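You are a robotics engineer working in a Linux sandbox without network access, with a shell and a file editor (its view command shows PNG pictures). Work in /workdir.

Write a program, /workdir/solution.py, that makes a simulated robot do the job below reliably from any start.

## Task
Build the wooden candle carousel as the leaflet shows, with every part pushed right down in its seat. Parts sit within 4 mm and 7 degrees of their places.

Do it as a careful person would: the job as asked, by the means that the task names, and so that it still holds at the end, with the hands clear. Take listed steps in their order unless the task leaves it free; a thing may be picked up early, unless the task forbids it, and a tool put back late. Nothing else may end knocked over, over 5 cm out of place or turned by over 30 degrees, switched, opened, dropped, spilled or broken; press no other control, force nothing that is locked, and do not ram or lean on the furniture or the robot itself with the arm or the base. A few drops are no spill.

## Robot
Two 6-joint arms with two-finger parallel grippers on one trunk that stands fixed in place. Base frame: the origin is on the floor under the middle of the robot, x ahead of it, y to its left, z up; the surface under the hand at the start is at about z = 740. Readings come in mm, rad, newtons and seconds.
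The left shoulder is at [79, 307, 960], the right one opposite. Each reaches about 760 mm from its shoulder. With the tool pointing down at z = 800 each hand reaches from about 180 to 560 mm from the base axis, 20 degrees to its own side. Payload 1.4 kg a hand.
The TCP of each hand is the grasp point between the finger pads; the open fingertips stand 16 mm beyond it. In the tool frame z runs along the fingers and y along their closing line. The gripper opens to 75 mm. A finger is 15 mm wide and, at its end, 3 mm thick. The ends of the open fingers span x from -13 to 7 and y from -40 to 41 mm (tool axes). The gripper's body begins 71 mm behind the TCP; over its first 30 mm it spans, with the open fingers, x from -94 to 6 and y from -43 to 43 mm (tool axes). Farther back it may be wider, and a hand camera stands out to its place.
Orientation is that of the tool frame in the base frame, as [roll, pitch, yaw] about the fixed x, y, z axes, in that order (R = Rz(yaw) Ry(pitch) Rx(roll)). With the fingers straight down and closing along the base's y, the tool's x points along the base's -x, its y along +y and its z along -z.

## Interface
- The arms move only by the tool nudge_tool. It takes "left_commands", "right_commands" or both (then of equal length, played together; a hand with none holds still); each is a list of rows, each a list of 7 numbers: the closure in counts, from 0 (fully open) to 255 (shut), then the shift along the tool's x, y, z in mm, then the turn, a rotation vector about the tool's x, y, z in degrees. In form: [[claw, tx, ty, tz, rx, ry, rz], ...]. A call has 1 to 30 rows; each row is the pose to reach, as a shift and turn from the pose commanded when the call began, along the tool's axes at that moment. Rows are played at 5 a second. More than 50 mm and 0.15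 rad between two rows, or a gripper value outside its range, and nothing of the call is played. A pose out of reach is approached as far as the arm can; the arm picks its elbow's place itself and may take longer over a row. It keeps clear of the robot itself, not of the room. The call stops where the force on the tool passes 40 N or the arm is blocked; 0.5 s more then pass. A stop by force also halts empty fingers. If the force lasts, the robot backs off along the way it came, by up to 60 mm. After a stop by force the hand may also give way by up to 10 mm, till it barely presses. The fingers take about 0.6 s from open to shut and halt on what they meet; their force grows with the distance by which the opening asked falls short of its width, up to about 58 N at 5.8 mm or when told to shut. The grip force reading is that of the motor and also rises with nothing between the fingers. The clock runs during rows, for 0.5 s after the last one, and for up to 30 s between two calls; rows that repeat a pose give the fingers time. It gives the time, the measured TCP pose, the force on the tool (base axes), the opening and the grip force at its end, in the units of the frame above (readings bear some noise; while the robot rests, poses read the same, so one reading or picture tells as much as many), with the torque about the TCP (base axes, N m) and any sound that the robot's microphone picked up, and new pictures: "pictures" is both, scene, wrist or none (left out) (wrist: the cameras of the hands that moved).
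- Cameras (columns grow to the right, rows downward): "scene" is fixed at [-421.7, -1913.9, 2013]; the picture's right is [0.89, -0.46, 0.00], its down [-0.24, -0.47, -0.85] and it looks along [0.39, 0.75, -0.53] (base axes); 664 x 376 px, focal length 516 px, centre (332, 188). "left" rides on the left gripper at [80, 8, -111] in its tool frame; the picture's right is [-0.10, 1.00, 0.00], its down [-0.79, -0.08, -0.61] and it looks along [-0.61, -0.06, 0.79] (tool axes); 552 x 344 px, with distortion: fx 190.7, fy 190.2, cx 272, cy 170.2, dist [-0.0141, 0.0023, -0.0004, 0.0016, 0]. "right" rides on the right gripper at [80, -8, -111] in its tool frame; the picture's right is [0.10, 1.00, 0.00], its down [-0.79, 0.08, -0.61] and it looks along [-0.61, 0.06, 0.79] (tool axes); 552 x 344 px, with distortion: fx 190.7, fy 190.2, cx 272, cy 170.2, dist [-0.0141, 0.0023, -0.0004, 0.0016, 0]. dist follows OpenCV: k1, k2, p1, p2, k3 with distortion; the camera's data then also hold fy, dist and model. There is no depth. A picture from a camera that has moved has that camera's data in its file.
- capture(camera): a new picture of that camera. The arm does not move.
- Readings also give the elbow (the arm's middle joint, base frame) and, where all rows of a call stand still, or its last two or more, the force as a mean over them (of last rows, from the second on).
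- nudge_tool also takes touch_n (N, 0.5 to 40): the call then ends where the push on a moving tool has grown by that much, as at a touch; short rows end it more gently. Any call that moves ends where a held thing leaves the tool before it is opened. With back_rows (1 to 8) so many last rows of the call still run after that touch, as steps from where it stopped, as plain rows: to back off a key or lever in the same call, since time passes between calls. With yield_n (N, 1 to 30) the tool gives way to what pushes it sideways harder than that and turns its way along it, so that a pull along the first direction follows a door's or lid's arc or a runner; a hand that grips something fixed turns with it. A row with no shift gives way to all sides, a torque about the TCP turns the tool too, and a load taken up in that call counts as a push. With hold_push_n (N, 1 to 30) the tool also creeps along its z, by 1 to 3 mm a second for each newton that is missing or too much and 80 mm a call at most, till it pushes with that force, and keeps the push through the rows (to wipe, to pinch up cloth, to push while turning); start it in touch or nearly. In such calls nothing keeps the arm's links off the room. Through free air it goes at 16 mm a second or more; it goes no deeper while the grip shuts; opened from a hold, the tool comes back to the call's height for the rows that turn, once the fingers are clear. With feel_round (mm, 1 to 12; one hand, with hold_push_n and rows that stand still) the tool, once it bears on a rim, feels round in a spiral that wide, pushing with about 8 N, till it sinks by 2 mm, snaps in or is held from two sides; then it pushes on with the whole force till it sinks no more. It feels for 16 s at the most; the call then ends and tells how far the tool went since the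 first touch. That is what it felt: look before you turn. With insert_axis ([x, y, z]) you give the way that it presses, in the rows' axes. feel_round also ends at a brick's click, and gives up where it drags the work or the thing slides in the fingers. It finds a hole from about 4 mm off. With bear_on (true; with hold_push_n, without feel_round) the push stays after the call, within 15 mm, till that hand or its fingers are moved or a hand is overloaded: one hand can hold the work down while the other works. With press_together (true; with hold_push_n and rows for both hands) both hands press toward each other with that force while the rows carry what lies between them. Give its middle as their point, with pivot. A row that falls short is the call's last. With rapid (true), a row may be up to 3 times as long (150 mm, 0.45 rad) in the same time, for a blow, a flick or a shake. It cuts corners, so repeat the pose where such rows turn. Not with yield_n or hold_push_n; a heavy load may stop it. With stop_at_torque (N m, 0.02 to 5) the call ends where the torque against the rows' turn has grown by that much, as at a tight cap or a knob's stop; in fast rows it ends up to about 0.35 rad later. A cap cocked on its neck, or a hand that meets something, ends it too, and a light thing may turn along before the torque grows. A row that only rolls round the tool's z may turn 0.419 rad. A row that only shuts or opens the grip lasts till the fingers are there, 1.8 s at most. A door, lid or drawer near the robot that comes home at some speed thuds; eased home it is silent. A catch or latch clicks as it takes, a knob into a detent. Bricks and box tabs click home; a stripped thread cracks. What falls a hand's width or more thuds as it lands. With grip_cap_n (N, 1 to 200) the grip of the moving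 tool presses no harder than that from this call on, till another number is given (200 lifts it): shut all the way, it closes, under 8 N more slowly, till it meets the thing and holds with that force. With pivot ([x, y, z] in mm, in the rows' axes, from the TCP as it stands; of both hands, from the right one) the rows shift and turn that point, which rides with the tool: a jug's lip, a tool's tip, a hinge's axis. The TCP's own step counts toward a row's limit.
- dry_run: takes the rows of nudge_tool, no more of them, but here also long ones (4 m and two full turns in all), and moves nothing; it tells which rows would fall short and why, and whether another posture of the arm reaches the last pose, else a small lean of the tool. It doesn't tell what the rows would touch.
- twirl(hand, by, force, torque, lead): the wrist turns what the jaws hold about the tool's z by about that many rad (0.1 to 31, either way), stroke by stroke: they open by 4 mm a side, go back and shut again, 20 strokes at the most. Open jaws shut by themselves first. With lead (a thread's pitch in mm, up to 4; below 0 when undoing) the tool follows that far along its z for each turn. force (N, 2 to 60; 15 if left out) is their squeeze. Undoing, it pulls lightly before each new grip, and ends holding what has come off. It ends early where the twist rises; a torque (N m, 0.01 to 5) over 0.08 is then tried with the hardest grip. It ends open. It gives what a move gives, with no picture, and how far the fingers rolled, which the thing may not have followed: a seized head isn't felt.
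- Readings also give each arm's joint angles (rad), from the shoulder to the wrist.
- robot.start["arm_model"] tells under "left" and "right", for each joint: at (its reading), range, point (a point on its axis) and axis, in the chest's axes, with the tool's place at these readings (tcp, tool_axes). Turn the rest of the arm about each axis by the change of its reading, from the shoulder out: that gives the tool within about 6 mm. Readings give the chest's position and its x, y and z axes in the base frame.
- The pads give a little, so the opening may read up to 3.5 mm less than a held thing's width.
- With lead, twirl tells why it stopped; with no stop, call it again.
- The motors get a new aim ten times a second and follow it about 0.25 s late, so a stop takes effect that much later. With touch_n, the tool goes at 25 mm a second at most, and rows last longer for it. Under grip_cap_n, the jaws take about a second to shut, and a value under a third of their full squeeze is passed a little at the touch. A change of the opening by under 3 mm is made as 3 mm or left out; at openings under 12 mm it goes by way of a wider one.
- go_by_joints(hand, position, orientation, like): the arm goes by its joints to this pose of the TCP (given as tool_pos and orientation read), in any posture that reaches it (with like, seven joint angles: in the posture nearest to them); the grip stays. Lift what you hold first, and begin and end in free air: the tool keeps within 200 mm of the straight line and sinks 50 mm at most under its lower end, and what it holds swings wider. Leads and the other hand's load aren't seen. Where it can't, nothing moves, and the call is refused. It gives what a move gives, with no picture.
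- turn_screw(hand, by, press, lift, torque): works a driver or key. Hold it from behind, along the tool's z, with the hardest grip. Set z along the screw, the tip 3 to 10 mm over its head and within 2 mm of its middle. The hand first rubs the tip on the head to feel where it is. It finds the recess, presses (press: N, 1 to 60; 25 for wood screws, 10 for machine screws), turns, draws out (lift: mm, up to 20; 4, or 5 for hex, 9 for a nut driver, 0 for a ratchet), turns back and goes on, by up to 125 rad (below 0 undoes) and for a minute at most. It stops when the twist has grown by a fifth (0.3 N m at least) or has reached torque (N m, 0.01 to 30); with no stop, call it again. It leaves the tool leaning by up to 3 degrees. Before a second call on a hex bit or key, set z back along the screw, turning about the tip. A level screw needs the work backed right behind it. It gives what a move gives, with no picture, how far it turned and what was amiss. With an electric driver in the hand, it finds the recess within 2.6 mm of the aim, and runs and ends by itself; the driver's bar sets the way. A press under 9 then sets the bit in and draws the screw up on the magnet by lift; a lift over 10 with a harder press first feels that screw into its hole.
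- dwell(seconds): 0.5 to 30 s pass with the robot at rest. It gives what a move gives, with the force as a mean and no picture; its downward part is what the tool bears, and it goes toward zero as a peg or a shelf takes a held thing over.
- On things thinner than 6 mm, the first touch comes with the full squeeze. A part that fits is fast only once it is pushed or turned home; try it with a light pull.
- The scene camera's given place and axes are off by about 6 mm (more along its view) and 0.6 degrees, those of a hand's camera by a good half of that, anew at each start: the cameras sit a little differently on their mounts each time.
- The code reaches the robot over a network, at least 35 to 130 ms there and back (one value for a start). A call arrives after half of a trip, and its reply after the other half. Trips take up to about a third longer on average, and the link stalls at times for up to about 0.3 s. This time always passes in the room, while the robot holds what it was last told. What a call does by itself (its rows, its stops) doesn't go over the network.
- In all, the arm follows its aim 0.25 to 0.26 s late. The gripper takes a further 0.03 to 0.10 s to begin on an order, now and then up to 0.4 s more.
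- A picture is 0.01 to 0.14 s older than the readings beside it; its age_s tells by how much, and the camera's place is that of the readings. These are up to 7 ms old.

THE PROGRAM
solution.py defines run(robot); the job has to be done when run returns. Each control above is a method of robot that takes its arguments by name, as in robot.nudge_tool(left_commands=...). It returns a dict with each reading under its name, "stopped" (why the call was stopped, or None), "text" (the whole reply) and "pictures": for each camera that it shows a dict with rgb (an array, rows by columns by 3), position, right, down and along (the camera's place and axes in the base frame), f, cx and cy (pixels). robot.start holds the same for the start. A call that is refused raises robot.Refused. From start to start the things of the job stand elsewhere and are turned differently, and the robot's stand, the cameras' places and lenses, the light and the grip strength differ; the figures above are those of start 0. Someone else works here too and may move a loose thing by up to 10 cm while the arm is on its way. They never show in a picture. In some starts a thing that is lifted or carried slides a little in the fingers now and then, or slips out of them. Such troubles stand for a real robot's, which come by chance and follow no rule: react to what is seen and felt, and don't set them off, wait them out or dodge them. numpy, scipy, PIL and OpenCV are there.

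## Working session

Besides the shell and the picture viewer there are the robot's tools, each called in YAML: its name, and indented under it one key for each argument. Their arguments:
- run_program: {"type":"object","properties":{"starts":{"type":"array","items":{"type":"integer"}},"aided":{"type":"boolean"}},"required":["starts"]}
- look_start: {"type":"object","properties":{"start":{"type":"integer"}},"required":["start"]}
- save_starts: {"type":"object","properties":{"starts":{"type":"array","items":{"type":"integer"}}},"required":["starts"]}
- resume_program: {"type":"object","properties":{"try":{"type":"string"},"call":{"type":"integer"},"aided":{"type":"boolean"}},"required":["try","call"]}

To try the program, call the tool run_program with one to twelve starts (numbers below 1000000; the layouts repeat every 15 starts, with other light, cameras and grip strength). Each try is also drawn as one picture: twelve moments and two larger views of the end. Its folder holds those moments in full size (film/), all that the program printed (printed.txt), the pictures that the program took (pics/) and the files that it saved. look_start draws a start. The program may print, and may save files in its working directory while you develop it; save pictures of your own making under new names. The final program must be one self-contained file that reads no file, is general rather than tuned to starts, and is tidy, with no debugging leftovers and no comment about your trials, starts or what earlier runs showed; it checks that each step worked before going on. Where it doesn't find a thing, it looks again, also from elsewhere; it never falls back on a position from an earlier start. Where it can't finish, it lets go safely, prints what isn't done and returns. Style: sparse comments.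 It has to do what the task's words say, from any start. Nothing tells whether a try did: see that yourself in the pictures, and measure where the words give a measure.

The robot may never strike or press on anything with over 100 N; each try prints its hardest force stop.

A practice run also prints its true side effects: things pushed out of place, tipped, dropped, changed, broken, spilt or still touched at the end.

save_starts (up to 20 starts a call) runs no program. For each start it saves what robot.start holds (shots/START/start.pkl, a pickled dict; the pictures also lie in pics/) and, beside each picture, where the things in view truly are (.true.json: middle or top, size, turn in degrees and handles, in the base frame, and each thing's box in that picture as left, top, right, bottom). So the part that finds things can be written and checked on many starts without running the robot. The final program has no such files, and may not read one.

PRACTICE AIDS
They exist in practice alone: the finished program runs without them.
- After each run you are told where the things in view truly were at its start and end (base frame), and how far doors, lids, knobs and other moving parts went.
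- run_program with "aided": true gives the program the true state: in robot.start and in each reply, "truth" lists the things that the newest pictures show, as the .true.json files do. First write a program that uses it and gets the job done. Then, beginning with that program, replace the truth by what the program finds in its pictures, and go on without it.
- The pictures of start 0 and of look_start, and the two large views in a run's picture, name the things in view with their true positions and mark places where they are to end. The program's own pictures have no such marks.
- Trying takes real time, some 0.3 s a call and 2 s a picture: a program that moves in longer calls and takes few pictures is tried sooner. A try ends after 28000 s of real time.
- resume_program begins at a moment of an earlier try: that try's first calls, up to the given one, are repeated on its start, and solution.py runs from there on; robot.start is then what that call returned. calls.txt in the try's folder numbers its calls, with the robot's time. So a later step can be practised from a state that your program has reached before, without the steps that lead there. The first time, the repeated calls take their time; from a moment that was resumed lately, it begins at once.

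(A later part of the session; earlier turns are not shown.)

```bash
cd /workdir; wc -l src/*.py; cat src/40_world.py
```

```text
    96 src/00_head.py
   181 src/05_shape.py
   126 src/10_arm.py
   174 src/12_motion.py
    95 src/15_parts.py
   142 src/20_view.py
    99 src/30_calib.py
   133 src/35_fit.py
   164 src/40_world.py
   156 src/45_room.py
   164 src/50_grasps.py
   140 src/55_plan.py
    30 src/60_survey.py
   244 src/62_find.py
   121 src/64_move.py
   210 src/66_look.py
   227 src/70_handle.py
   259 src/75_seat.py
   225 src/80_job.py
  2986 total

# ---------------------------------------------------------------- what is where

ON_TABLE = np.array([4, 4, 0.3, 0.002, 0.002, 0.08])
LEAST_SEEN = 0.22
PICTURE_AGE = np.array([0.05] * 3 + [3e-4] * 3 + [1e-4, 0.03, 0.03])


def carried(by):
    """The twist of a point that lies at this offset from the origin of a twisted body."""
    return np.block([[np.eye(3), -skew(by)], [np.zeros((3, 3)), np.eye(3)]])


class Thing:
    """A part and its place in its holder: the table (None), a hand or another thing."""

    def __init__(self, part, local, holder, first):
        self.part, self.local, self.holder, self.columns = part, local, holder, slice(first, first + 6)
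        self.seat, self.width, self.least, self.studied = None, None, LEAST_SEEN, False
        self.failures = self.retries = self.releases = 0

    @property
    def place(self):
        return self.local if self.holder is None else self.holder.place @ self.local

    @property
    def body(self):
        return self.part, self.place

    @property
    def middle(self):
        return apply(self.place, self.part.middle)

    @property
    def lies(self):
        return abs(self.place[2, 2]) < 0.9

    @property
    def holders(self):
        return self.holder.holders + [self.holder] if isinstance(self.holder, Thing) else []

    def rides_on(self, other):
        return self is other or other in self.holders


class World:
    """A Kalman filter over both arms' errors and the places of all things."""

    def __init__(self, arms, covariance):
        self.arms, self.P, self.things = arms, covariance, []
        self.postures = [arm.q for arm in arms]
        self.clutter, self.span = np.zeros((0, 3)), (-300, 300)

    def add(self, part, place):
        self.things.append(Thing(part, place, None, len(self.P)))
        self.P = np.pad(self.P, (0, 6))
        return self.things[-1]

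    def all(self, part):
        return [t for t in self.things if t.part is part]

    def bodies(self, but=()):
        return [t.body for t in self.things if t not in but]

    def loosen(self, thing, spread, about=None):
        """Lets the thing have shifted and turned by so much, along its holder's axes."""
        A = carried(np.zeros(3) if about is None else -thing.local[:3, :3] @ about) * spread
        self.P[thing.columns, thing.columns] += A @ A.T

    def put(self, thing, local, spread, holder=None):
        thing.local, thing.holder = local, holder
        self.P[thing.columns], self.P[:, thing.columns] = 0, 0
        self.loosen(thing, spread)

    def refresh(self):
        """What was left over of an arm's errors fades as its posture changes."""
        for k, arm in enumerate(self.arms):
            change = norm(arm.q - self.postures[k])
            if change > 0.002:
                kept, rows = 0.92 * np.exp(-(change / 0.4) ** 2), np.arange(REST.start, REST.stop) + k * ERRORS
                arm.error[REST] *= kept
                self.P[rows] *= kept
                self.P[:, rows] *= kept
                self.P[rows, rows] += (1 - kept ** 2) * ERROR_SPREAD[REST] ** 2
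                self.postures[k] = arm.q

    def jacobian(self, node):
        J = np.zeros((6, len(self.P)))
        if isinstance(node, Thing):
            outer = np.eye(4) if node.holder is None else node.holder.place
            J = carried(outer[:3, :3] @ node.local[:3, 3]) @ self.jacobian(node.holder)
            J[:, node.columns] += np.kron(np.eye(2), outer[:3, :3])
        elif node is not None:
            J[:, self.arms.index(node) * ERRORS + np.arange(ERRORS)] = node.error_jacobian(node.q, node.play, False)
        return J

    def relative(self, thing, holder):
        """The thing's place in the holder's frame, and its Jacobian."""
        outer = np.eye(4) if holder is None else holder.place
        J = self.jacobian(thing) - carried(thing.place[:3, 3] - outer[:3, 3]) @ self.jacobian(holder)
        return inv(outer) @ thing.place, np.kron(np.eye(2), outer[:3, :3].T) @ J

    def doubt(self, thing, holder=None, at=np.zeros(3)):
        """Standard deviations of a point of the thing and of its turn, in the holder's frame."""
        self.refresh()
        local, J = self.relative(thing, holder)
        J = carried(local[:3, :3] @ at) @ J
        return np.sqrt(np.maximum(np.diag(J @ self.P @ J.T), 0))

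    def hand_over(self, thing, holder):
        self.refresh()
        thing.local, J = self.relative(thing, holder)
        thing.holder = holder
        self.P[thing.columns] = J @ self.P
        self.P[:, thing.columns] = self.P @ J.T

    def update(self, M, H, g, noise=0):
        """Takes in normal equations about M times the state."""
        PM = self.P @ M.T
        gain = np.linalg.solve((np.eye(len(M)) + H @ (M @ PM + noise)).T, PM.T).T
        step = gain @ g
        self.P -= gain @ H @ PM.T
        self.P = (self.P + self.P.T) / 2
        for k, arm in enumerate(self.arms):
            arm.error += step[k * ERRORS:(k + 1) * ERRORS]
        for thing in self.things:
            thing.local = moved(thing.local, step[thing.columns])

    def pin(self, thing, holder, local, spread):
        """Takes in that the thing lies at this place in the holder's frame."""
        self.refresh()
        now, J = self.relative(thing, holder)
        weights = np.asarray(spread, float) ** -2
        self.update(J, np.diag(weights), weights * offset(local, now))

    def ground(self, thing):
        """Takes in that a loose thing lies neither in the table nor in the air."""
        for _ in range(3):
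            P = apply(thing.place, thing.part.corners)
            foot = P[P[:, 2].argmin()]
            if foot[2] > TABLE - 2 and is_supported(*thing.body, self.bodies([thing])):
                return
            self.update(carried(foot - thing.place[:3, 3])[2:3] @ self.jacobian(thing), np.eye(1), TABLE - foot[2:])

    def fit(self, things, views, guesses=None):
        """Fits things to views without taking the result in."""
        self.refresh()
        rows, noise = [self.jacobian(t) for t in things], np.zeros((6 * len(things) + 9 * len(views),) * 2)
        for j, view in enumerate(views):
            current = norm(view.q - view.chain.q) < 0.002
            if current:
                view.rest = view.chain.error[REST].copy()
            view.update()
            J, k = view.jacobian(), slice(6 * len(things) + 9 * j, 6 * len(things) + 9 * j + 9)
            noise[k, k] = np.diag(PICTURE_AGE ** 2)
            if not current:
                noise[k, k] += (J[:, REST] * ERROR_SPREAD[REST] ** 2) @ J[:, REST].T
                J[:, REST] = 0
            first = self.arms.index(view.chain) * ERRORS
            rows.append(np.pad(J, ((0, 0), (first, len(self.P) - first - ERRORS))))
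        M, expected = np.concatenate(rows), [t.place for t in things]
        places, H, g, seen = align([t.part for t in things], expected, guesses or expected, views,
                                   self.bodies(things), M @ self.P @ M.T + noise)
        return places, seen, (M, H, g, noise)
```

```bash
cd /workdir; cat src/66_look.py
```

```text
# ---------------------------------------------------------------- keeping things in sight

IN_HAND = np.array([2.5, 0.5, 2.5, 0.05, 0.15, 0.05])
SWAY = {HUB: (3, 3, 1, 0.025, 0.025, 0.08), TURNTABLE: (0.8, 0.8, 0.7, 0.02, 0.02, 0.08), CROSSBAR: (3, 3, 0.5, 0.01, 0.01, 0.02),
        SPINDLE: (0, 0, 0, 0.012, 0.012, 0), PILLAR: (0, 0, 0, 0.015, 0.015, 0), VANE: (0.5, 0.5, 0.5, 0.02, 0.02, 0.04)}
CLEARLY_SEEN = {VANE: 0.48, CROSSBAR: 0.48, HUB: 0.45}


def sway(thing):
    """How far a thing may shift and turn unnoticed in its holder, and about which of its points."""
    part = thing.part
    if isinstance(thing.holder, Arm):
        return IN_HAND, inv(thing.local)[:3, 3]
    if thing.holder is None:
        return (np.array([4, 4, 2.5, 0.15, 0.15, 0.07]) if part is VANE else leeway(part) * [1, 1, 1, 1, 1, part.turns or thing.lies]), part.middle
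    return np.array(SWAY.get(part, (0.5, 0.5, 0.5, 0.02, 0.02, 0))), None


def is_between_pads(thing):
    pads = np.array([(x, 0, z) for x in (-10, -3, 4) for z in range(-16, 17, 4)])
    return thing.part.distance(apply(inv(thing.local), pads)).min() < 1


class Watcher(Mover):
    """Keeps the world in step with the pictures."""

    def rate(self, views, things):
        """The share of the things' edges that the views bear out, how many they show, and the fit."""
        _, seen, fit = self.world.fit(things, views)
        return agreement(seen.reshape(1, -1, 2))[0] * EASE.get(things[0].part, 1), seen[..., 0].sum(), fit

    def track(self, views, thing, spread, about, starts):
        """Searches about these places in its holder for one that suits the thing and its riders better."""
        world, arm = self.world, views[-1].chain
        group = [thing] + [t for t in world.things if t.holder is thing and thing.part not in WHEELS][:6]
        best = self.rate(views, group)[0] + 0.03, thing.local, world.P.copy()
        world.loosen(thing, spread, about)
        for start in starts:
            thing.local = start
            J = np.kron(np.eye(2), arm.place[:3, :3]) @ world.relative(thing, arm)[1]
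            doubt = J @ world.P @ J.T + np.diag(PICTURE_AGE[:6] ** 2)
            T = search([t.body for t in group], views, world.bodies(group), doubt, solids=None if thing.holder else [])
            leap, far = offset(T, thing.place), ramp(norm(apply(T, thing.part.middle) - thing.middle), 6, 25)
            thing.local = start @ inv(thing.place) @ T
            score = self.rate(views, group)[0]
            if score > 0.2 + 0.25 * far and (not isinstance(thing.holder, Arm) or is_between_pads(thing)):
                merit = score - min(0.002 * leap @ np.linalg.solve(doubt, leap), 0.1)
                best = max(best, (merit, thing.local, world.P), key=lambda b: b[0])
        _, thing.local, world.P = best

    def follow_turn(self, views, wheel):
        """Finds how far the turntable or the hub has turned, by its holes and its riders. Tells whether it has."""
        group = [t for t in self.world.things if t.rides_on(wheel)]
        others, best = self.world.bodies(group), (0, 0)
        for middle in 0.26 * np.array([0, 1, -1, 2, -2, 3, -3, 4, -4]):
            T, angles = wheel.place @ turn(UP, middle), middle + np.linspace(-0.12, 0.12, 13)
            placed = [(t.part, T @ inv(wheel.place) @ t.place) for t in group]
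            outlines = [Outline(view, *body, others + placed[:k] + placed[k + 1:], 1.5 if group[k] is wheel else 4, group[k] is wheel)
                        for view in views for k, body in enumerate(placed)]
            count = sum(len(o.P) for o in outlines)
            merit = likeness([o for o in outlines if len(o.P)], T, wheel.place @ turn(UP, angles), 0.7) * count / (count + 10)
            merit -= 0.1 * abs(angles) + 0.06 * ramp(abs(angles), 0.02, 0.1)
            best = max(best, (merit.max() * (not middle or merit.max() > 0.3), angles[merit.argmax()]))
            if best[0] > 0.55:
                break
        #D if abs(best[1]) > 0.05: note("    turned", wheel.part.name, best[1] / DEG, best[0])
        if abs(best[1]) > 0.03:
            wheel.local = wheel.local @ turn(UP, best[1])
            self.world.loosen(wheel, [0.3, 0.3, 0.3, 0.005, 0.005, 0.05])
            return True

    def see(self, views, things):
        """Takes in the views. Gives, for each thing in sight, the share of its edges that they bear out."""
        scores = {}
        for thing in sorted(things, key=lambda t: (len(t.holders), -t.part.radius)):
            spread, about = sway(thing)
            restless = thing.seat is not None and thing.part in (*WHEELS, SPINDLE, CROSSBAR, PILLAR)
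            self.world.loosen(thing, spread * (0.3 if restless and thing.part is not PILLAR else 0.1), about)
            score, shown, fit = self.rate(views, [thing])
            if shown < 25 or any(scores.get(h, 1) < h.least for h in thing.holders):
                continue
            held = isinstance(thing.holder, Arm)
            for wider, limit in ((1, 1 if held else 0.5 + 0.15 * restless), (3, 0.4 * (held or restless) + 0.3 * (thing.holder is None))):
                if score < limit:
                    self.track(views, thing, spread * wider, about, [thing.local])
                    score, shown, fit = self.rate(views, [thing])
            if score > 0.25:
                self.world.update(*fit)
                if thing.holder is None:
                    self.world.ground(thing)
                if restless and thing.part in WHEELS and self.follow_turn(views, thing):
                    score, shown, fit = self.rate(views, [thing])
                    self.world.update(*fit)
            if score > 0.25 or shown > 40:
                scores[thing] = score
        #D self.seen(views, scores)
        return scores

    def check(self, arm, point, focus=None):
        """Looks at all things about the point, and finds again what isn't there."""
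        if self.has_lost(arm):
            raise Trouble("the thing has left the hand")
        things = [t for t in self.world.things if norm((t.middle - point)[:2]) < t.part.radius + 90 or t is focus or t.holder is arm]
        views, posture = [arm.view()], [a.q for a in self.arms]
        scores = self.see(views, things)
        strict = CLEARLY_SEEN.get(focus and focus.part, 0.3) * bool(focus and focus.holder is None) / LEAST_SEEN
        lost = [t for t in scores if scores[t] < t.least * max(strict * (t is focus), 1)]
        gone = False
        for thing in lost:
            if not isinstance(thing.holder, Arm) and thing in self.world.things:
                thing.least *= 0.6
                gone |= self.look_for(thing, list(views), [t for t in lost if t.holder is None])
        if gone or any(norm(a.q - q) > 0.01 for a, q in zip(self.arms, posture)):
            raise Trouble("a thing had to be looked for")
        return scores

    def view_of(self, point, k, floor):
        """A picture of the point from one of several sides."""
        arms = sorted(self.arms, key=lambda arm: norm(arm.points[0] - point))
        for arm in arms[::-1] if k % 3 == 0 else arms:
            T = self.viewpoint(arm, point, 0.6 * (-1) ** k, floor)
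            if T is not None:
                with contextlib.suppress(Trouble):
                    self.travel(arm, T)
                    return arm.view()
        return self.arms[k % 2].view()

    def study(self, thing):
        """Looks at a loose thing from two sides."""
        thing.studied = True
        views = [self.view_of(thing.middle, k, TABLE + 110) for k in (1, 2)]
        self.track(views, thing, 1.5 * sway(thing)[0], sway(thing)[1], [thing.local] * 2)
        if self.see(views, [thing]).get(thing, 1) < 0.4:
            self.look_for(thing, views)

    def look_for(self, thing, views, unsure=(), reach=130, fallen=False):
        """Finds a thing that isn't where it was thought to be, or else forgets it. Tells whether it had moved."""
        world, part, centre = self.world, thing.part, thing.middle
        group = [t for t in world.things if t.rides_on(thing)]
        floor = max(apply(t.place, t.part.corners)[:, 2].max() for t in group) + 50
        shown = []
        #D note("look for", part.name, centre)
        for k, enough in enumerate((0.58, 0.52, 0.45, 0.38)):
            if k:
                views.append(self.view_of(centre, k, max(floor, TABLE + 110)))
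                scores = {} if fallen else self.see(views[-1:], thing.holders + [thing])
                for holder in thing.holders:
                    if scores.get(holder, 1) < holder.least:
                        return self.look_for(holder, views, unsure)
                shown += [scores[t] for t in scores if t is thing]
                if scores.get(thing, 0) > enough - 0.15 * bool(thing.holder):
                    return False
            if views and (thing.holder is None or k > 1):
                known = world.bodies(group + list(unsure))
                relief = Relief(views, centre[:2] - reach - part.radius, centre[:2] + reach + part.radius)
                for body in known:
                    relief.erase(*body)
                for T, score in find(relief, part, 1, known, centre, reach):
                    #D note("  found", k, round(score, 2), apply(T, part.middle))
                    if score > enough:
                        if len(group) > 1 and T[:3, 0] @ thing.place[:3, 0] < 0:
                            T = T @ turn(UP, np.pi)
                        self.lay(thing, T)
                        self.see(views[-1:], group)
                        return True
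        if thing.seat is not None and max(shown, default=1) > 0.17:
            return False
        #D note("  forgotten")
        world.things = [t for t in world.things if t not in group]
        return True

    def lay(self, thing, T):
        """Takes in that the thing lies here."""
        world, k = self.world, seat_at(thing.part, T, self.world.bodies())
        thing.seat, thing.holder, thing.local, thing.least = None, None, T, LEAST_SEEN
        world.put(thing, T, sway(thing)[0] * [1, 1, 0.6, 0.5, 0.5, 1])
        if k is not None:
            holder, step = world.things[k], STEP_OF[thing.part]
            world.put(thing, inv(holder.place) @ T, SEATED * [1, 1, 1, 1, 1, bool(thing.part.turns)], holder)
            if holder.part is step.holder:
                thing.seat = int(np.argmin([norm((seat - thing.local)[:3, 3]) for seat in step.seats]))
        if len(world.clutter):
            near = cKDTree(apply(T, coarse(thing.part, 4))[:, :2]).query(world.clutter[:, :2], distance_upper_bound=15)[0] < 15
            world.clutter = world.clutter[~near | (world.clutter[:, 2] > TABLE + 45)]

    def take_stock(self, views):
        """Adds the parts of the kit that aren't yet known, and all else on the table as clutter."""
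        world = self.world
        for part, T, _ in find_kit(views, world.bodies(), {p: count - len(world.all(p)) for p, count in KIT.items()}):
            self.lay(world.add(part, T), T)
        world.clutter = find_clutter(views, world.bodies())
        across = [t.middle[1] for t in world.things] + list(world.span)
        world.span = max(min(across), -620), min(max(across), 620)

    def search_table(self):
        """Looks over the whole table once more, from other places."""
        views = []
        for arm in self.arms:
            poses = moved(survey_poses(arm), RANDOM.normal(size=(len(SURVEY), 6)) * [20, 20, 5, 0.05, 0.05, 0.15])
            Q, slack = arm.solve(poses)
            for T in poses[(slack > 0.05) & (Room(self.world, arm, spacing=5).gaps(Q, arm.opening, self.held(arm)) > 15)]:
                with contextlib.suppress(Trouble):
                    self.travel(arm, T)
                    views.append(arm.view())
        for thing in self.world.things[::-1]:
            if thing.holder is None and examine(*thing.body, views, self.world.bodies([thing]), leeway(thing.part))[1] < 0.25:
                self.world.things = [t for t in self.world.things if not t.rides_on(thing)]
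        self.take_stock(views)
```

```bash
cd /workdir; cat src/70_handle.py src/50_grasps.py
```

```text
# ---------------------------------------------------------------- handling

GRIP = {TREE: 30, VANE: 50}
SHUT_TIPS = np.array([(x, y, 16) for x in (-4, 5.5) for y in (-2, 2)])


def squared(thing, opening):
    """The thing's place in the hand once the pads have turned it to lie flat between them."""
    R, part, centre = thing.local[:3, :3], thing.part, inv(thing.local)[:3, 3]
    if part is VANE and centre[0] > 35 or part is HUB:
        return thing.local
    if part.turns in (1, 2) and part is not BASE:
        face = R[:, 2] if (10.4 < opening < 13.5 if part is VANE else opening < 18) else R[:, 1]
        before, after = face, EY * np.sign(face[1])
    else:
        before, after = R[:, 2], unit(R[:, 2] * [1, 0, 1])
    return turn(unit(np.cross(before, after)), np.arccos(np.clip(before @ after, -1, 1))) @ thing.local


class Handler(Watcher):
    """Takes things, sets them down and turns them."""

    def approach(self, arm, T, point, focus=None, opening=None):
        """Goes near T, and looks whether all is still as it was."""
        self.travel(arm, self.vantage(arm, T, arm.opening if opening is None else opening))
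        if opening is not None and abs(opening - arm.opening) > 1:
            arm.grip(opening)
        self.check(arm, point, focus)

    def grasp(self, plan, thing, force, rise=0):
        """Closes the fingers on the thing."""
        arm, planned, opening = plan.arm, thing.place, opening_for(plan.width)
        #D note("grasp", thing.part.name, show(plan, thing))
        for near in (False, True):
            if near:
                self.travel(arm, thing.place @ plan.grasp @ BACK)
                self.check(arm, thing.middle, thing)
            else:
                self.approach(arm, planned @ plan.grasp @ BACK, thing.middle, thing, opening)
            T = thing.place @ plan.grasp
            if (norm(offset(thing.place, planned) * [1, 1, 1, 50, 50, 50]) > 15
                    or crowding(Room(self.world, arm, [thing]), T[None], np.array([opening - 1]), rise, 2)[0] == np.inf):
                raise Trouble("the grasp doesn't suit")
        for depth, step in ((-7, 12), (0, 3)):
            arm.move(arm.line(T @ pose([0, 0, depth]), step))
            arm.home_in(ORIGIN, apply(T, [0, 0, depth]), 0, 0.7)
        #D note("  at grasp", offset(inv(thing.place) @ arm.place, plan.grasp) * [1, 1, 1, 57, 57, 57])
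        arm.grip(0, force, 6)
        #D note("  width", arm.opening, "of", round(plan.width, 1))
        if arm.opening < 0.5 * plan.width - 1.5 or arm.opening > plan.width + 7:
            self.let_go(arm, opening)
            if thing.holder is None:
                self.study(thing)
            else:
                self.world.loosen(thing, *sway(thing))
            raise Trouble("the fingers missed")

    def let_go(self, arm, opening):
        arm.relax()
        arm.grip(opening, None, 2)
        arm.move(arm.line(arm.place @ BACK, 10))

    def take(self, plan, thing, rise=RISE):
        """Takes the thing, lifts it and sees how it lies in the hand."""
        arm, world = plan.arm, self.world
        self.grasp(plan, thing, GRIP.get(thing.part, 43), rise)
        world.hand_over(thing, arm)
        thing.seat, thing.width = None, arm.opening
        as_it_lay = shifted(thing.local, -EY * apply(thing.local, plan.grasp[:3, 3])[1])
        thing.local = as_it_lay
        thing.local = squared(thing, arm.opening)
        askew = norm(offset(thing.local, as_it_lay)[3:])
        world.loosen(thing, [1, 0.3, 1, 0.04, 0.04, 0.04] + askew * np.array([3, 0, 3, 0.1, 0.3, 0.1]), plan.grasp[:3, 3])
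        if rise:
            arm.move(arm.line(shifted(arm.place, UP * rise), 10))
        views = [arm.view()]
        if askew > 0.1:
            self.track(views, thing, *sway(thing), [thing.local, as_it_lay])
        score = self.see(views, [thing]).get(thing, 1)
        #D note("  in hand", offset(inv(thing.local), plan.grasp) * [1, 1, 1, 57, 57, 57], arm.opening)
        if score < 0.25 or arm.opening < thing.width - 5:
            raise Trouble("the thing isn't in the hand as it should be")

    def goal_costs(self, arm, thing, goals, step=None, least=0.035):
        """What it costs to bring the thing, as it lies in the hand, to each of the goals."""
        cost = stretch(arm, goals @ inv(thing.local), least)
        k = np.nonzero(np.isfinite(cost))[0]
        cost[k] += arrival(Room(self.world, arm), step, goals[k], inv(thing.local), np.full(len(k), thing.width), 3)
        return cost

    def set_down(self, arm, thing, wish=None):
        """Sets the thing on a free spot of the table, if it can on the one that the plan wishes."""
        let_go, lying, cost = free_spots(Room(self.world, arm), thing, 2500)
        cost += norm((let_go - (wish.goal if wish else thing.place))[:, :2, 3]) / 80
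        if wish:
            let_go, lying, cost = np.r_[[wish.goal], let_go], np.r_[[wish.lying], lying], np.r_[-4, cost]
        cost += self.goal_costs(arm, thing, let_go)
        if not np.isfinite(cost).any():
            raise Trouble("no place to set it down")
        let_go, lying = let_go[cost.argmin()], lying[cost.argmin()]
        #D note("set down", thing.part.name, let_go[:3, 3], round(cost.min(), 1))
        self.approach(arm, shifted(let_go, UP * 25) @ inv(thing.local), let_go[:3, 3])
        self.travel(arm, shifted(let_go, UP * 25) @ inv(thing.local))
        T = let_go @ inv(thing.local)
        T = shifted(T, UP * max(0, 1 - Room.fingertips(T[None], opening_for(thing.width))[0]))
        arm.move(arm.line(shifted(T, UP * 5), 8))
        arm.lower(ORIGIN, T[2, 3] - 0.5, 3)
        self.lay(thing, shifted(lying, (thing.place - let_go)[:3, 3] * [1, 1, 0]))
        self.let_go(arm, opening_for(thing.width))
        self.check(arm, thing.middle, thing)

    def spin(self, wheel, handle, angle):
        """Turns the turntable or the hub, by as much of the angle as one swing allows."""
        grasps, riders = Grasps(handle.part), [t for t in self.world.things if t.rides_on(wheel)]
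        for swing in np.clip(angle, -1.3, 1.3) * np.array([1, 0.6, 0.3]):
            best, stages = Plan(), handle.place @ turn(UP, swing * np.array([0.33, 0.67, 1]))
            for room, bare in zip(self.rooms([handle]), self.rooms([handle] + riders)):
                k, cost = grasps.at(room, handle.place, False, 0)
                cost += np.where((abs(grasps.poses[k, 2, 1]) < 0.01) & (grasps.width[k] < 20), 0, np.inf)
                cost += stretch(room.arm, stages[:, None] @ grasps.poses[k], 0.05).max(0)
                some = cheapest(cost, 100)
                k, cost = k[some], cost[some]
                cost += np.max([crowding(bare, T @ grasps.poses[k], opening_for(grasps.width[k]), 0) for T in stages], 0)
                if len(k) and cost.min() < best.cost:
                    best = Plan(room.arm, grasps, k[cost.argmin()], stages[-1], 0, cost.min())
            if best.arm:
                break
        else:
            raise Trouble("no way to turn it")
        arm, before = best.arm, wheel.local
        self.grasp(best, handle, 15)
        turns = turn(UP, np.linspace(0, swing, int(abs(swing) / 0.08) + 2)[1:])
        axis, start = pose(apply(handle.place, [0, 0, best.grasp[2, 3]])), arm.place
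        try:
            arm.move(list(arm.solve(axis @ turns @ inv(axis) @ start, 2)[0]))
        except Stopped:
            arm.sync()
        wheel.local = before @ turn(UP, offset(arm.place, start)[5])
        self.let_go(arm, opening_for(best.width))
        self.world.loosen(wheel, [0, 0, 0, 0, 0, 0.1])
        self.see([arm.view()], self.world.all(BASE) + self.world.all(SPINDLE) + riders)
        #D note("  spun", round(swing / DEG), offset(wheel.local, before) * [1, 1, 1, 57, 57, 57])

    def strain(self, P):
        """How hard it is for each arm to work at these places."""
        return np.array([(np.maximum(norm(P[..., :2] - arm.points[0, :2]) - 430, 0) / 85) ** 2 for arm in self.arms])

    def draw_near(self, base):
        """Slides the bare base by its bearing to where both arms can work on it well."""
        rooms, start, n = self.rooms([base]), base.place[:3, 3], 4000
        ends = np.c_[RANDOM.uniform(325, 520, n), RANDOM.uniform(-250, 250, n), np.full(n, start[2])]
        bends = start + (ends - start) * RANDOM.uniform(0, 1, (n, 1)) + RANDOM.normal(0, 40, (n, 3)) * [1, 1, 0]
        tracks = np.concatenate([np.linspace(0 * ends + start, bends, 12), np.linspace(bends, ends, 12)])
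        gaps = cKDTree(floor_plan(rooms[0])).query(tracks)[0] - BASE.radius
        cost = self.strain(ends).sum(0) + penalty(gaps[-1], 12, 50) + norm(np.diff(tracks, axis=0)).sum(0) / 300
        cost += penalty(gaps.min(0) - min(gaps[0, 0], 12), -2, 0) + np.where(tracks[..., 0].min(0) < 300, np.inf, 0)
        k = cheapest(np.where(cost < self.strain(start).sum() - 0.3, cost, np.inf), 20, 0)
        plan = carry_plan(rooms, base, shifted(base.place, ends[k] - start), cost[k] * 3) if len(k) else Plan()
        #D note("base", show(plan, base), cost[k[:1]], self.strain(start))
        if not plan.arm:
            return
        arm, k = plan.arm, k[plan.index]
        self.grasp(plan, base, 45)
        self.world.hand_over(base, arm)
        base.width, grip = arm.opening, shifted(arm.place, -start)
        try:
            for corner in (start + UP * 8, bends[k] + UP * 8, ends[k] + UP * 8, ends[k]):
                arm.move(arm.line(shifted(grip, corner), 10))
        finally:
            self.lay(base, pose([*base.place[:2, 3], start[2]]) @ turn(UP, np.arctan2(*base.place[1::-1, 0])))
            self.let_go(arm, opening_for(plan.width))
        self.check(arm, base.middle, base)

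    def drag_plan(self, thing):
        """The best way to draw a low thing to a handier place with a fingertip: cost, arm, tool pose, tip and shift."""
        part, place, n = thing.part, thing.place, 3000
        P = apply(place, coarse(part, 2.5))
        gaps = part.distance(apply(inv(place), P[:, None] + [(3.5, 0, -1.2), (-3.5, 0, -1.2), (0, 3.5, -1.2), (0, -3.5, -1.2), (0, 0, 4)]))
        P = P[(gaps[:, :4].max(1) < 0) & (gaps[:, 4] > 3.3) & (P[:, 2] < TABLE + 22)]
        best = np.inf, None
        if not len(P):
            return best
        P, rooms = P[RANDOM.integers(len(P), size=n)], self.rooms([thing])
        shifts = turn(UP, np.sort(RANDOM.uniform(0, 2 * np.pi, n)))[:, :3, 0] * RANDOM.uniform(30, 140, (n, 1))
        gaps = np.array([least_gap(part, shifted(place, shifts * t), floor_plan(rooms[0])) for t in np.linspace(0, 1, 7)])
        hardship = [self.strain(thing.middle + shifts * t).min(0) + (FAR - gaps[-t]) / 10 for t in (0, 1)]
        cost = hardship[1] + abs(np.cross(P - thing.middle, unit(shifts))[:, 2]) / 15 + norm(shifts) / 100
        cost[(hardship[1] > hardship[0] - 0.5) | (gaps[1:].min(0) < np.minimum(gaps[0] - 1, 5))] = np.inf
        cost[(thing.middle + shifts)[:, 0] < 260] = np.inf
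        for room, full in zip(rooms, self.rooms()):
            k = np.repeat(cheapest(cost, 300), 20)
            heading = np.arctan2(*(thing.middle - room.arm.points[0])[1::-1]) + RANDOM.normal(0, 0.4, len(k))
            T = aimed(heading, RANDOM.uniform(0.2, 1.05, len(k))) @ turn(UP, RANDOM.uniform(-2, 2, len(k)))
            tips = SHUT_TIPS[(T[:, 2, :3] @ SHUT_TIPS.T).argmin(1)]
            T = shifted(T @ pose(-tips), P[k])
            total = cost[k] + stretch(room.arm, T, 0.08) + stretch(room.arm, shifted(T, shifts[k]), 0.08)
            some = cheapest(total, 300)
            k, T, tips, total, shut = k[some], T[some], tips[some], total[some], np.zeros(len(some))
            total += tightness(full, shifted(T, UP * 8), shut, 0)
            total += np.max([crowding(room, shifted(T, shifts[k] * t), shut, 25) for t in (0, 0.33, 0.67, 1)], 0)
            if len(k) and total.min() < best[0]:
                j = total.argmin()
                best = total[j], room.arm, T[j], tips[j], shifts[k[j]]
        return best

    def drag(self, thing, arm, T, tip, shift):
        planned, above = thing.place, pose(UP * 25)
        #D note("drag", thing.part.name, arm.side, thing.middle, shift, "tilt", np.arccos(-T[2, 2]) / DEG)
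        self.approach(arm, above @ T, thing.middle, thing, 0)
        self.travel(arm, above @ T)
        self.check(arm, thing.middle, thing)
        if norm(thing.middle - apply(planned, thing.part.middle)) > 12:
            raise Trouble("the thing has moved")
        T = shifted(T, apply(thing.place @ inv(planned) @ T, tip) - apply(T, tip))
        arm.move(arm.line(shifted(T, UP * 5), 8))
        arm.home_in(tip, apply(T, tip), 4, 0.8)
        poses = shifted(T, np.r_[[UP * 2, ORIGIN], np.linspace(ORIGIN, shift, int(norm(shift) / 8) + 2), [shift]])
        forces = [ORIGIN, ORIGIN, -4 * UP] + [1.6 * unit(shift) - 4 * UP] * (len(poses) - 3)
        arm.follow(arm.solve(poses, 2)[0], (apply(poses, tip), forces))
        self.lay(thing, shifted(thing.place, (apply(arm.place, tip) - apply(T, tip)) * [1, 1, 0]))
        arm.relax()
        arm.move(arm.line(above @ arm.place, 10))
        self.get_clear(arm)
        arm.grip(45)
        self.study(thing)

# ---------------------------------------------------------------- grasps

BACK = pose([0, 0, -35])
RISE = 32
ALL_ROUND = np.arange(0, 360, 7.5)


def pinches(centres, closings, depths, cost=0.0, tilts=ALL_ROUND):
    """Tool poses with the pads at these depths on the centres, and their costs."""
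    y = unit(closings)
    z = unit(np.cross(y, np.where(abs(y[:, 2:]) > 0.9, EX, UP)))
    frames = pose(R=np.stack([np.cross(y, z), y, z], -1))[:, None] @ turn(EY, (90 - np.array(tilts)) * DEG)
    G = np.array([pose(c) @ frames @ pose([(d - 8) / -6, 0, -d]) for d in depths for c in centres]).reshape(-1, 4, 4)
    return G, np.repeat(cost + 0.012 * np.maximum(np.array(depths) - 4, 0) ** 2, len(G) // len(depths))


def about(axis, first, rolls, leans=(0,)):
    """Both senses of the directions that first takes when it leans toward axis and rolls about it."""
    near = np.concatenate([rotation(np.outer(rolls, axis) * DEG) @ (first * np.cos(a * DEG) + axis * np.sin(a * DEG))
                           for a in leans])
    return np.r_[near, -near]


def rod(heights, depths, cost=0.0, leans=(0,), tilts=ALL_ROUND):
    return pinches(np.outer(heights, UP), about(UP, EY, range(0, 180, 15), leans), depths, cost, tilts)


def bar(xs, z, closings, depths, cost=0.0):
    return pinches([(x, 0, z) for x in xs], closings, depths, cost)


def grasp_families(part):
    """The grasps that are fit for seating the part, and those that will only carry it."""
    square, askew = np.array([EY, -EY]), (-14, 14)
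    if part is CROSSBAR:
        return ([bar((-58, -46, -34, -22, 22, 34, 46, 58), 8, square, (8, 10, 12))],
                [bar((-58, -30, 30, 58), 7, about(EX, EY, range(-20, 21, 10), (-12, 0, 12)), (7, 9, 11, 13), 1)])
    if part is VANE:
        return ([bar((13, 17, 22), 7.5, square, (7, 10))],
                [bar((10, 20), 6.35, about(EX, EY, range(0, 180, 15), (-15, 0, 15)), (4, 9, 12), 1),
                 bar([60], 7.35, about(EX, BLADE[:3, 1], [0], (-10, 0, 10)), (12, 14), 3),
                 bar((60, 76), 7.35, about(EX, BLADE[:3, 2], [0]), (4, 10), 2)])
    if part is HUB:
        return [rod((22, 24), (10, 12))], [rod([33.4], (4, 10), 1, (-25, 0, 25)), rod([7.5], (9, 12), 1)]
    if part is TURNTABLE:
        return [rod((19, 21, 23), (8, 10, 12), tilts=(55.5, 57, 58.5, 60))], [rod((19, 22), (8, 11))]
    if part is TREE:
        return [rod([29.5], (5, 9)), rod([44], [11.5], 1.2)], [rod([28.5], (6, 11), 1.5, askew)]
    if part is BASE:
        return [rod([29], (9, 11))], []
    heights = {SPINDLE: (110, 130, 150), PILLAR: (62, 78, 94), CANDLE: (38, 46, 54)}[part]
    return [rod(heights, (1, 7, 13))], [rod([part.middle[2]], (7, 13), 1.5, askew)]


def opening_for(width):
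    return np.minimum(width + 18, OPEN)


def cheapest(cost, count, scatter=1.0):
    k = np.nonzero(np.isfinite(cost))[0]
    return k[np.argsort(cost[k] + scatter * RANDOM.normal(size=len(k)))[:count]]


def penalty(x, least, ample):
    return np.where(x < least, np.inf, 2 * (np.maximum(ample - x, 0) / (ample - least)) ** 2)


def stretch(arm, T, least):
    """What it would cost the arm to reach T, were there nothing but the table."""
    cost = np.full(T.shape[:-2], np.inf)
    k = (norm(T[..., :2, 3] - arm.points[0, :2]) < 790) & (T[..., 2, 2] < 0.3)
    k[k] = (T[k][:, 2, :3] @ BODY_TIPS.T).min(-1) + T[k][:, 2, 3] > TABLE + 5
    k[k] = arm.ik(T[k])[1] > least - 0.3
    q, slack = arm.solve(T[k])
    cost[k] = penalty(slack, least, 0.3) + 0.5 * (q[:, 4] - np.pi / 2) ** 2 + 0.15 * q[:, 5] ** 2
    return cost


def tightness(room, T, opening, grace):
    q, slack = room.arm.solve(T)
    cost = penalty(room.fingers(T, opening, False), 1 - grace, 6) + penalty(np.minimum(room.body(T), room.links(q)), 5 - grace, 20)
    return np.where(slack < 0.032 - 0.004 * grace, np.inf, cost)


def crowding(room, T, opening, lift, grace=0.0):
    """What it costs to be at T between the things in the room, to back off from there and to rise by lift."""
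    cost = np.where(room.fingertips(T, opening) < 1 - grace, np.inf, 0)
    for poses in (T, T @ BACK, shifted(T, UP * lift)):
        k = np.isfinite(cost)
        cost[k] = np.maximum(cost[k], tightness(room, poses[k], opening[k], grace))
    return cost


def arrival(room, step, goals, grasps, width, grace=0.0):
    """What it costs to bring a part to the goals: to seat it if a step is given, else to set it down."""
    T = goals @ grasps
    cost = crowding(room, T, opening_for(width), step.lift if step else 30, grace)
    k = np.isfinite(cost)
    if step and step.part in PEGS and k.any():
        lean = np.c_[np.zeros((k.sum(), 3)), np.cross(UP, unit(T[k, :3, 1] * [1, 1, 0])) * PEGS[step.part][0]]
        leaning = [moved(shifted(goals[k], UP * step.depth), s * lean) @ inv(goals[k]) @ T[k] for s in (1, -1)]
        cost[k] = np.maximum(cost[k], np.minimum(*(tightness(room, L, width[k], grace) for L in leaning)))
    return cost


@functools.cache
class Grasps:
    """All grasps of a part, as tool poses in its frame."""

    def __init__(self, part):
        exact, rough = grasp_families(part)
        self.part = part
        self.poses, self.cost = (np.concatenate(c) for c in zip(*exact, *rough))
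        self.exact = np.arange(len(self.cost)) < sum(len(cost) for _, cost in exact)
        self.width = np.full(len(self.cost), np.nan)

    def squeeze(self, k):
        """Centres the jaws on the part, measures their width and rules out grasps that bear badly."""
        points = np.r_[self.part.surface, self.part.edges[:, :3]].astype(np.float32)
        k = k[np.isnan(self.width[k])]
        for some in np.array_split(np.sort(k), len(k) // 64 + 1) if len(k) else ():
            G = self.poses[some]
            x, y, z = np.moveaxis(apply(inv(G), near_box(points, G[:, :3, 3], 60)), -1, 0)
            outside = np.max([x - 6.5, z - 16, 0.8 * (np.minimum(-5 + 0.57 * (z - 16), -13 + 0.95 * (z - 2)) - x)], 0)
            pad = (outside < -2) & (z > -18)
            firm, touched = (np.stack([np.where(on, s * y, -99).max(1) for s in (1, -1)], -1) for on in (pad, outside < 1.2))
            bearing = np.stack([pad & (s * y > firm[:, j, None] - 0.8) for j, s in enumerate((1, -1))])
            low, high = (np.stack([np.where(bearing, s * u, -99).max(2) * s for u in (x, z)], -1) for s in (-1, 1))
            askew = norm(np.maximum(low.max(0) - high.min(0), 0))
            G, width = G @ pose(np.outer(firm @ [0.5, -0.5], EY)), firm.sum(1)
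            good = ((touched - firm).max(1) < 1.8) & (width > 2) & (width < OPEN - 10) & (askew < np.minimum(0.3 * width + 1, 6))
            if self.part is HUB:
                good &= (width < 20) | (width > 57)  # by the knob or by the disc, not by both
            good &= least_gap(BODY, G, coarse(self.part, 5)) > 6
            for depth in (0, -12, -24):
                good[good] = least_gap(FINGER, G[good] @ pose([0, 0, depth]), coarse(self.part, 2.5),
                                       opening_for(width[good])) > 2.5
            if self.part is VANE:
                beside = np.concatenate(apply(inv(VANE_HOLES[0]) @ VANE_HOLES[1::4], coarse(VANE, 2.5)))
                self.exact[some] &= np.min([least_gap(FINGER, T, beside, opening_for(width)) for T in (G, G @ BACK)], 0) > 1.5
            self.poses[some], self.width[some], self.cost[some] = G, width, np.where(good, self.cost[some], np.inf)

    def at(self, room, place, exact, lift):
        """The grasps with which the arm can take the part from this place, and their costs."""
        T = place @ self.poses
        cost = np.where((self.exact | (not exact)) & (room.fingertips(T, 20) > 0), self.cost, np.inf)
        cost[np.isfinite(cost)] += stretch(room.arm, T[np.isfinite(cost)], 0.03)
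        k = cheapest(cost, 1500, 1.5)
        self.squeeze(k)
        k = k[np.isfinite(self.cost[k]) & (self.exact[k] | (not exact))][:700]
        cost = cost[k] + crowding(room.around(place[:3, 3], 380), place @ self.poses[k], opening_for(self.width[k]), lift)
        return k[np.isfinite(cost)], cost[np.isfinite(cost)]

    def pairs(self, room, k, cost, goals, goal_cost, step):
        """The costs of bringing the part to each goal with each of these grasps."""
        rough = cost[:, None] + goal_cost + stretch(room.arm, goals @ self.poses[k, None], 0.1 if step else 0.04)
        total, tried = np.full(rough.shape, np.inf), cheapest(rough.ravel(), 4000, 1.2)
        for some in np.split(tried, range(800, len(tried), 800)):
            i, j = np.divmod(some[np.argsort(some % len(goals))], len(goals))
            total[i, j] = rough[i, j] + arrival(room, step, goals[j], self.poses[k[i]], self.width[k[i]])
            if np.isfinite(total).sum() > 60:
                break
        return total
```

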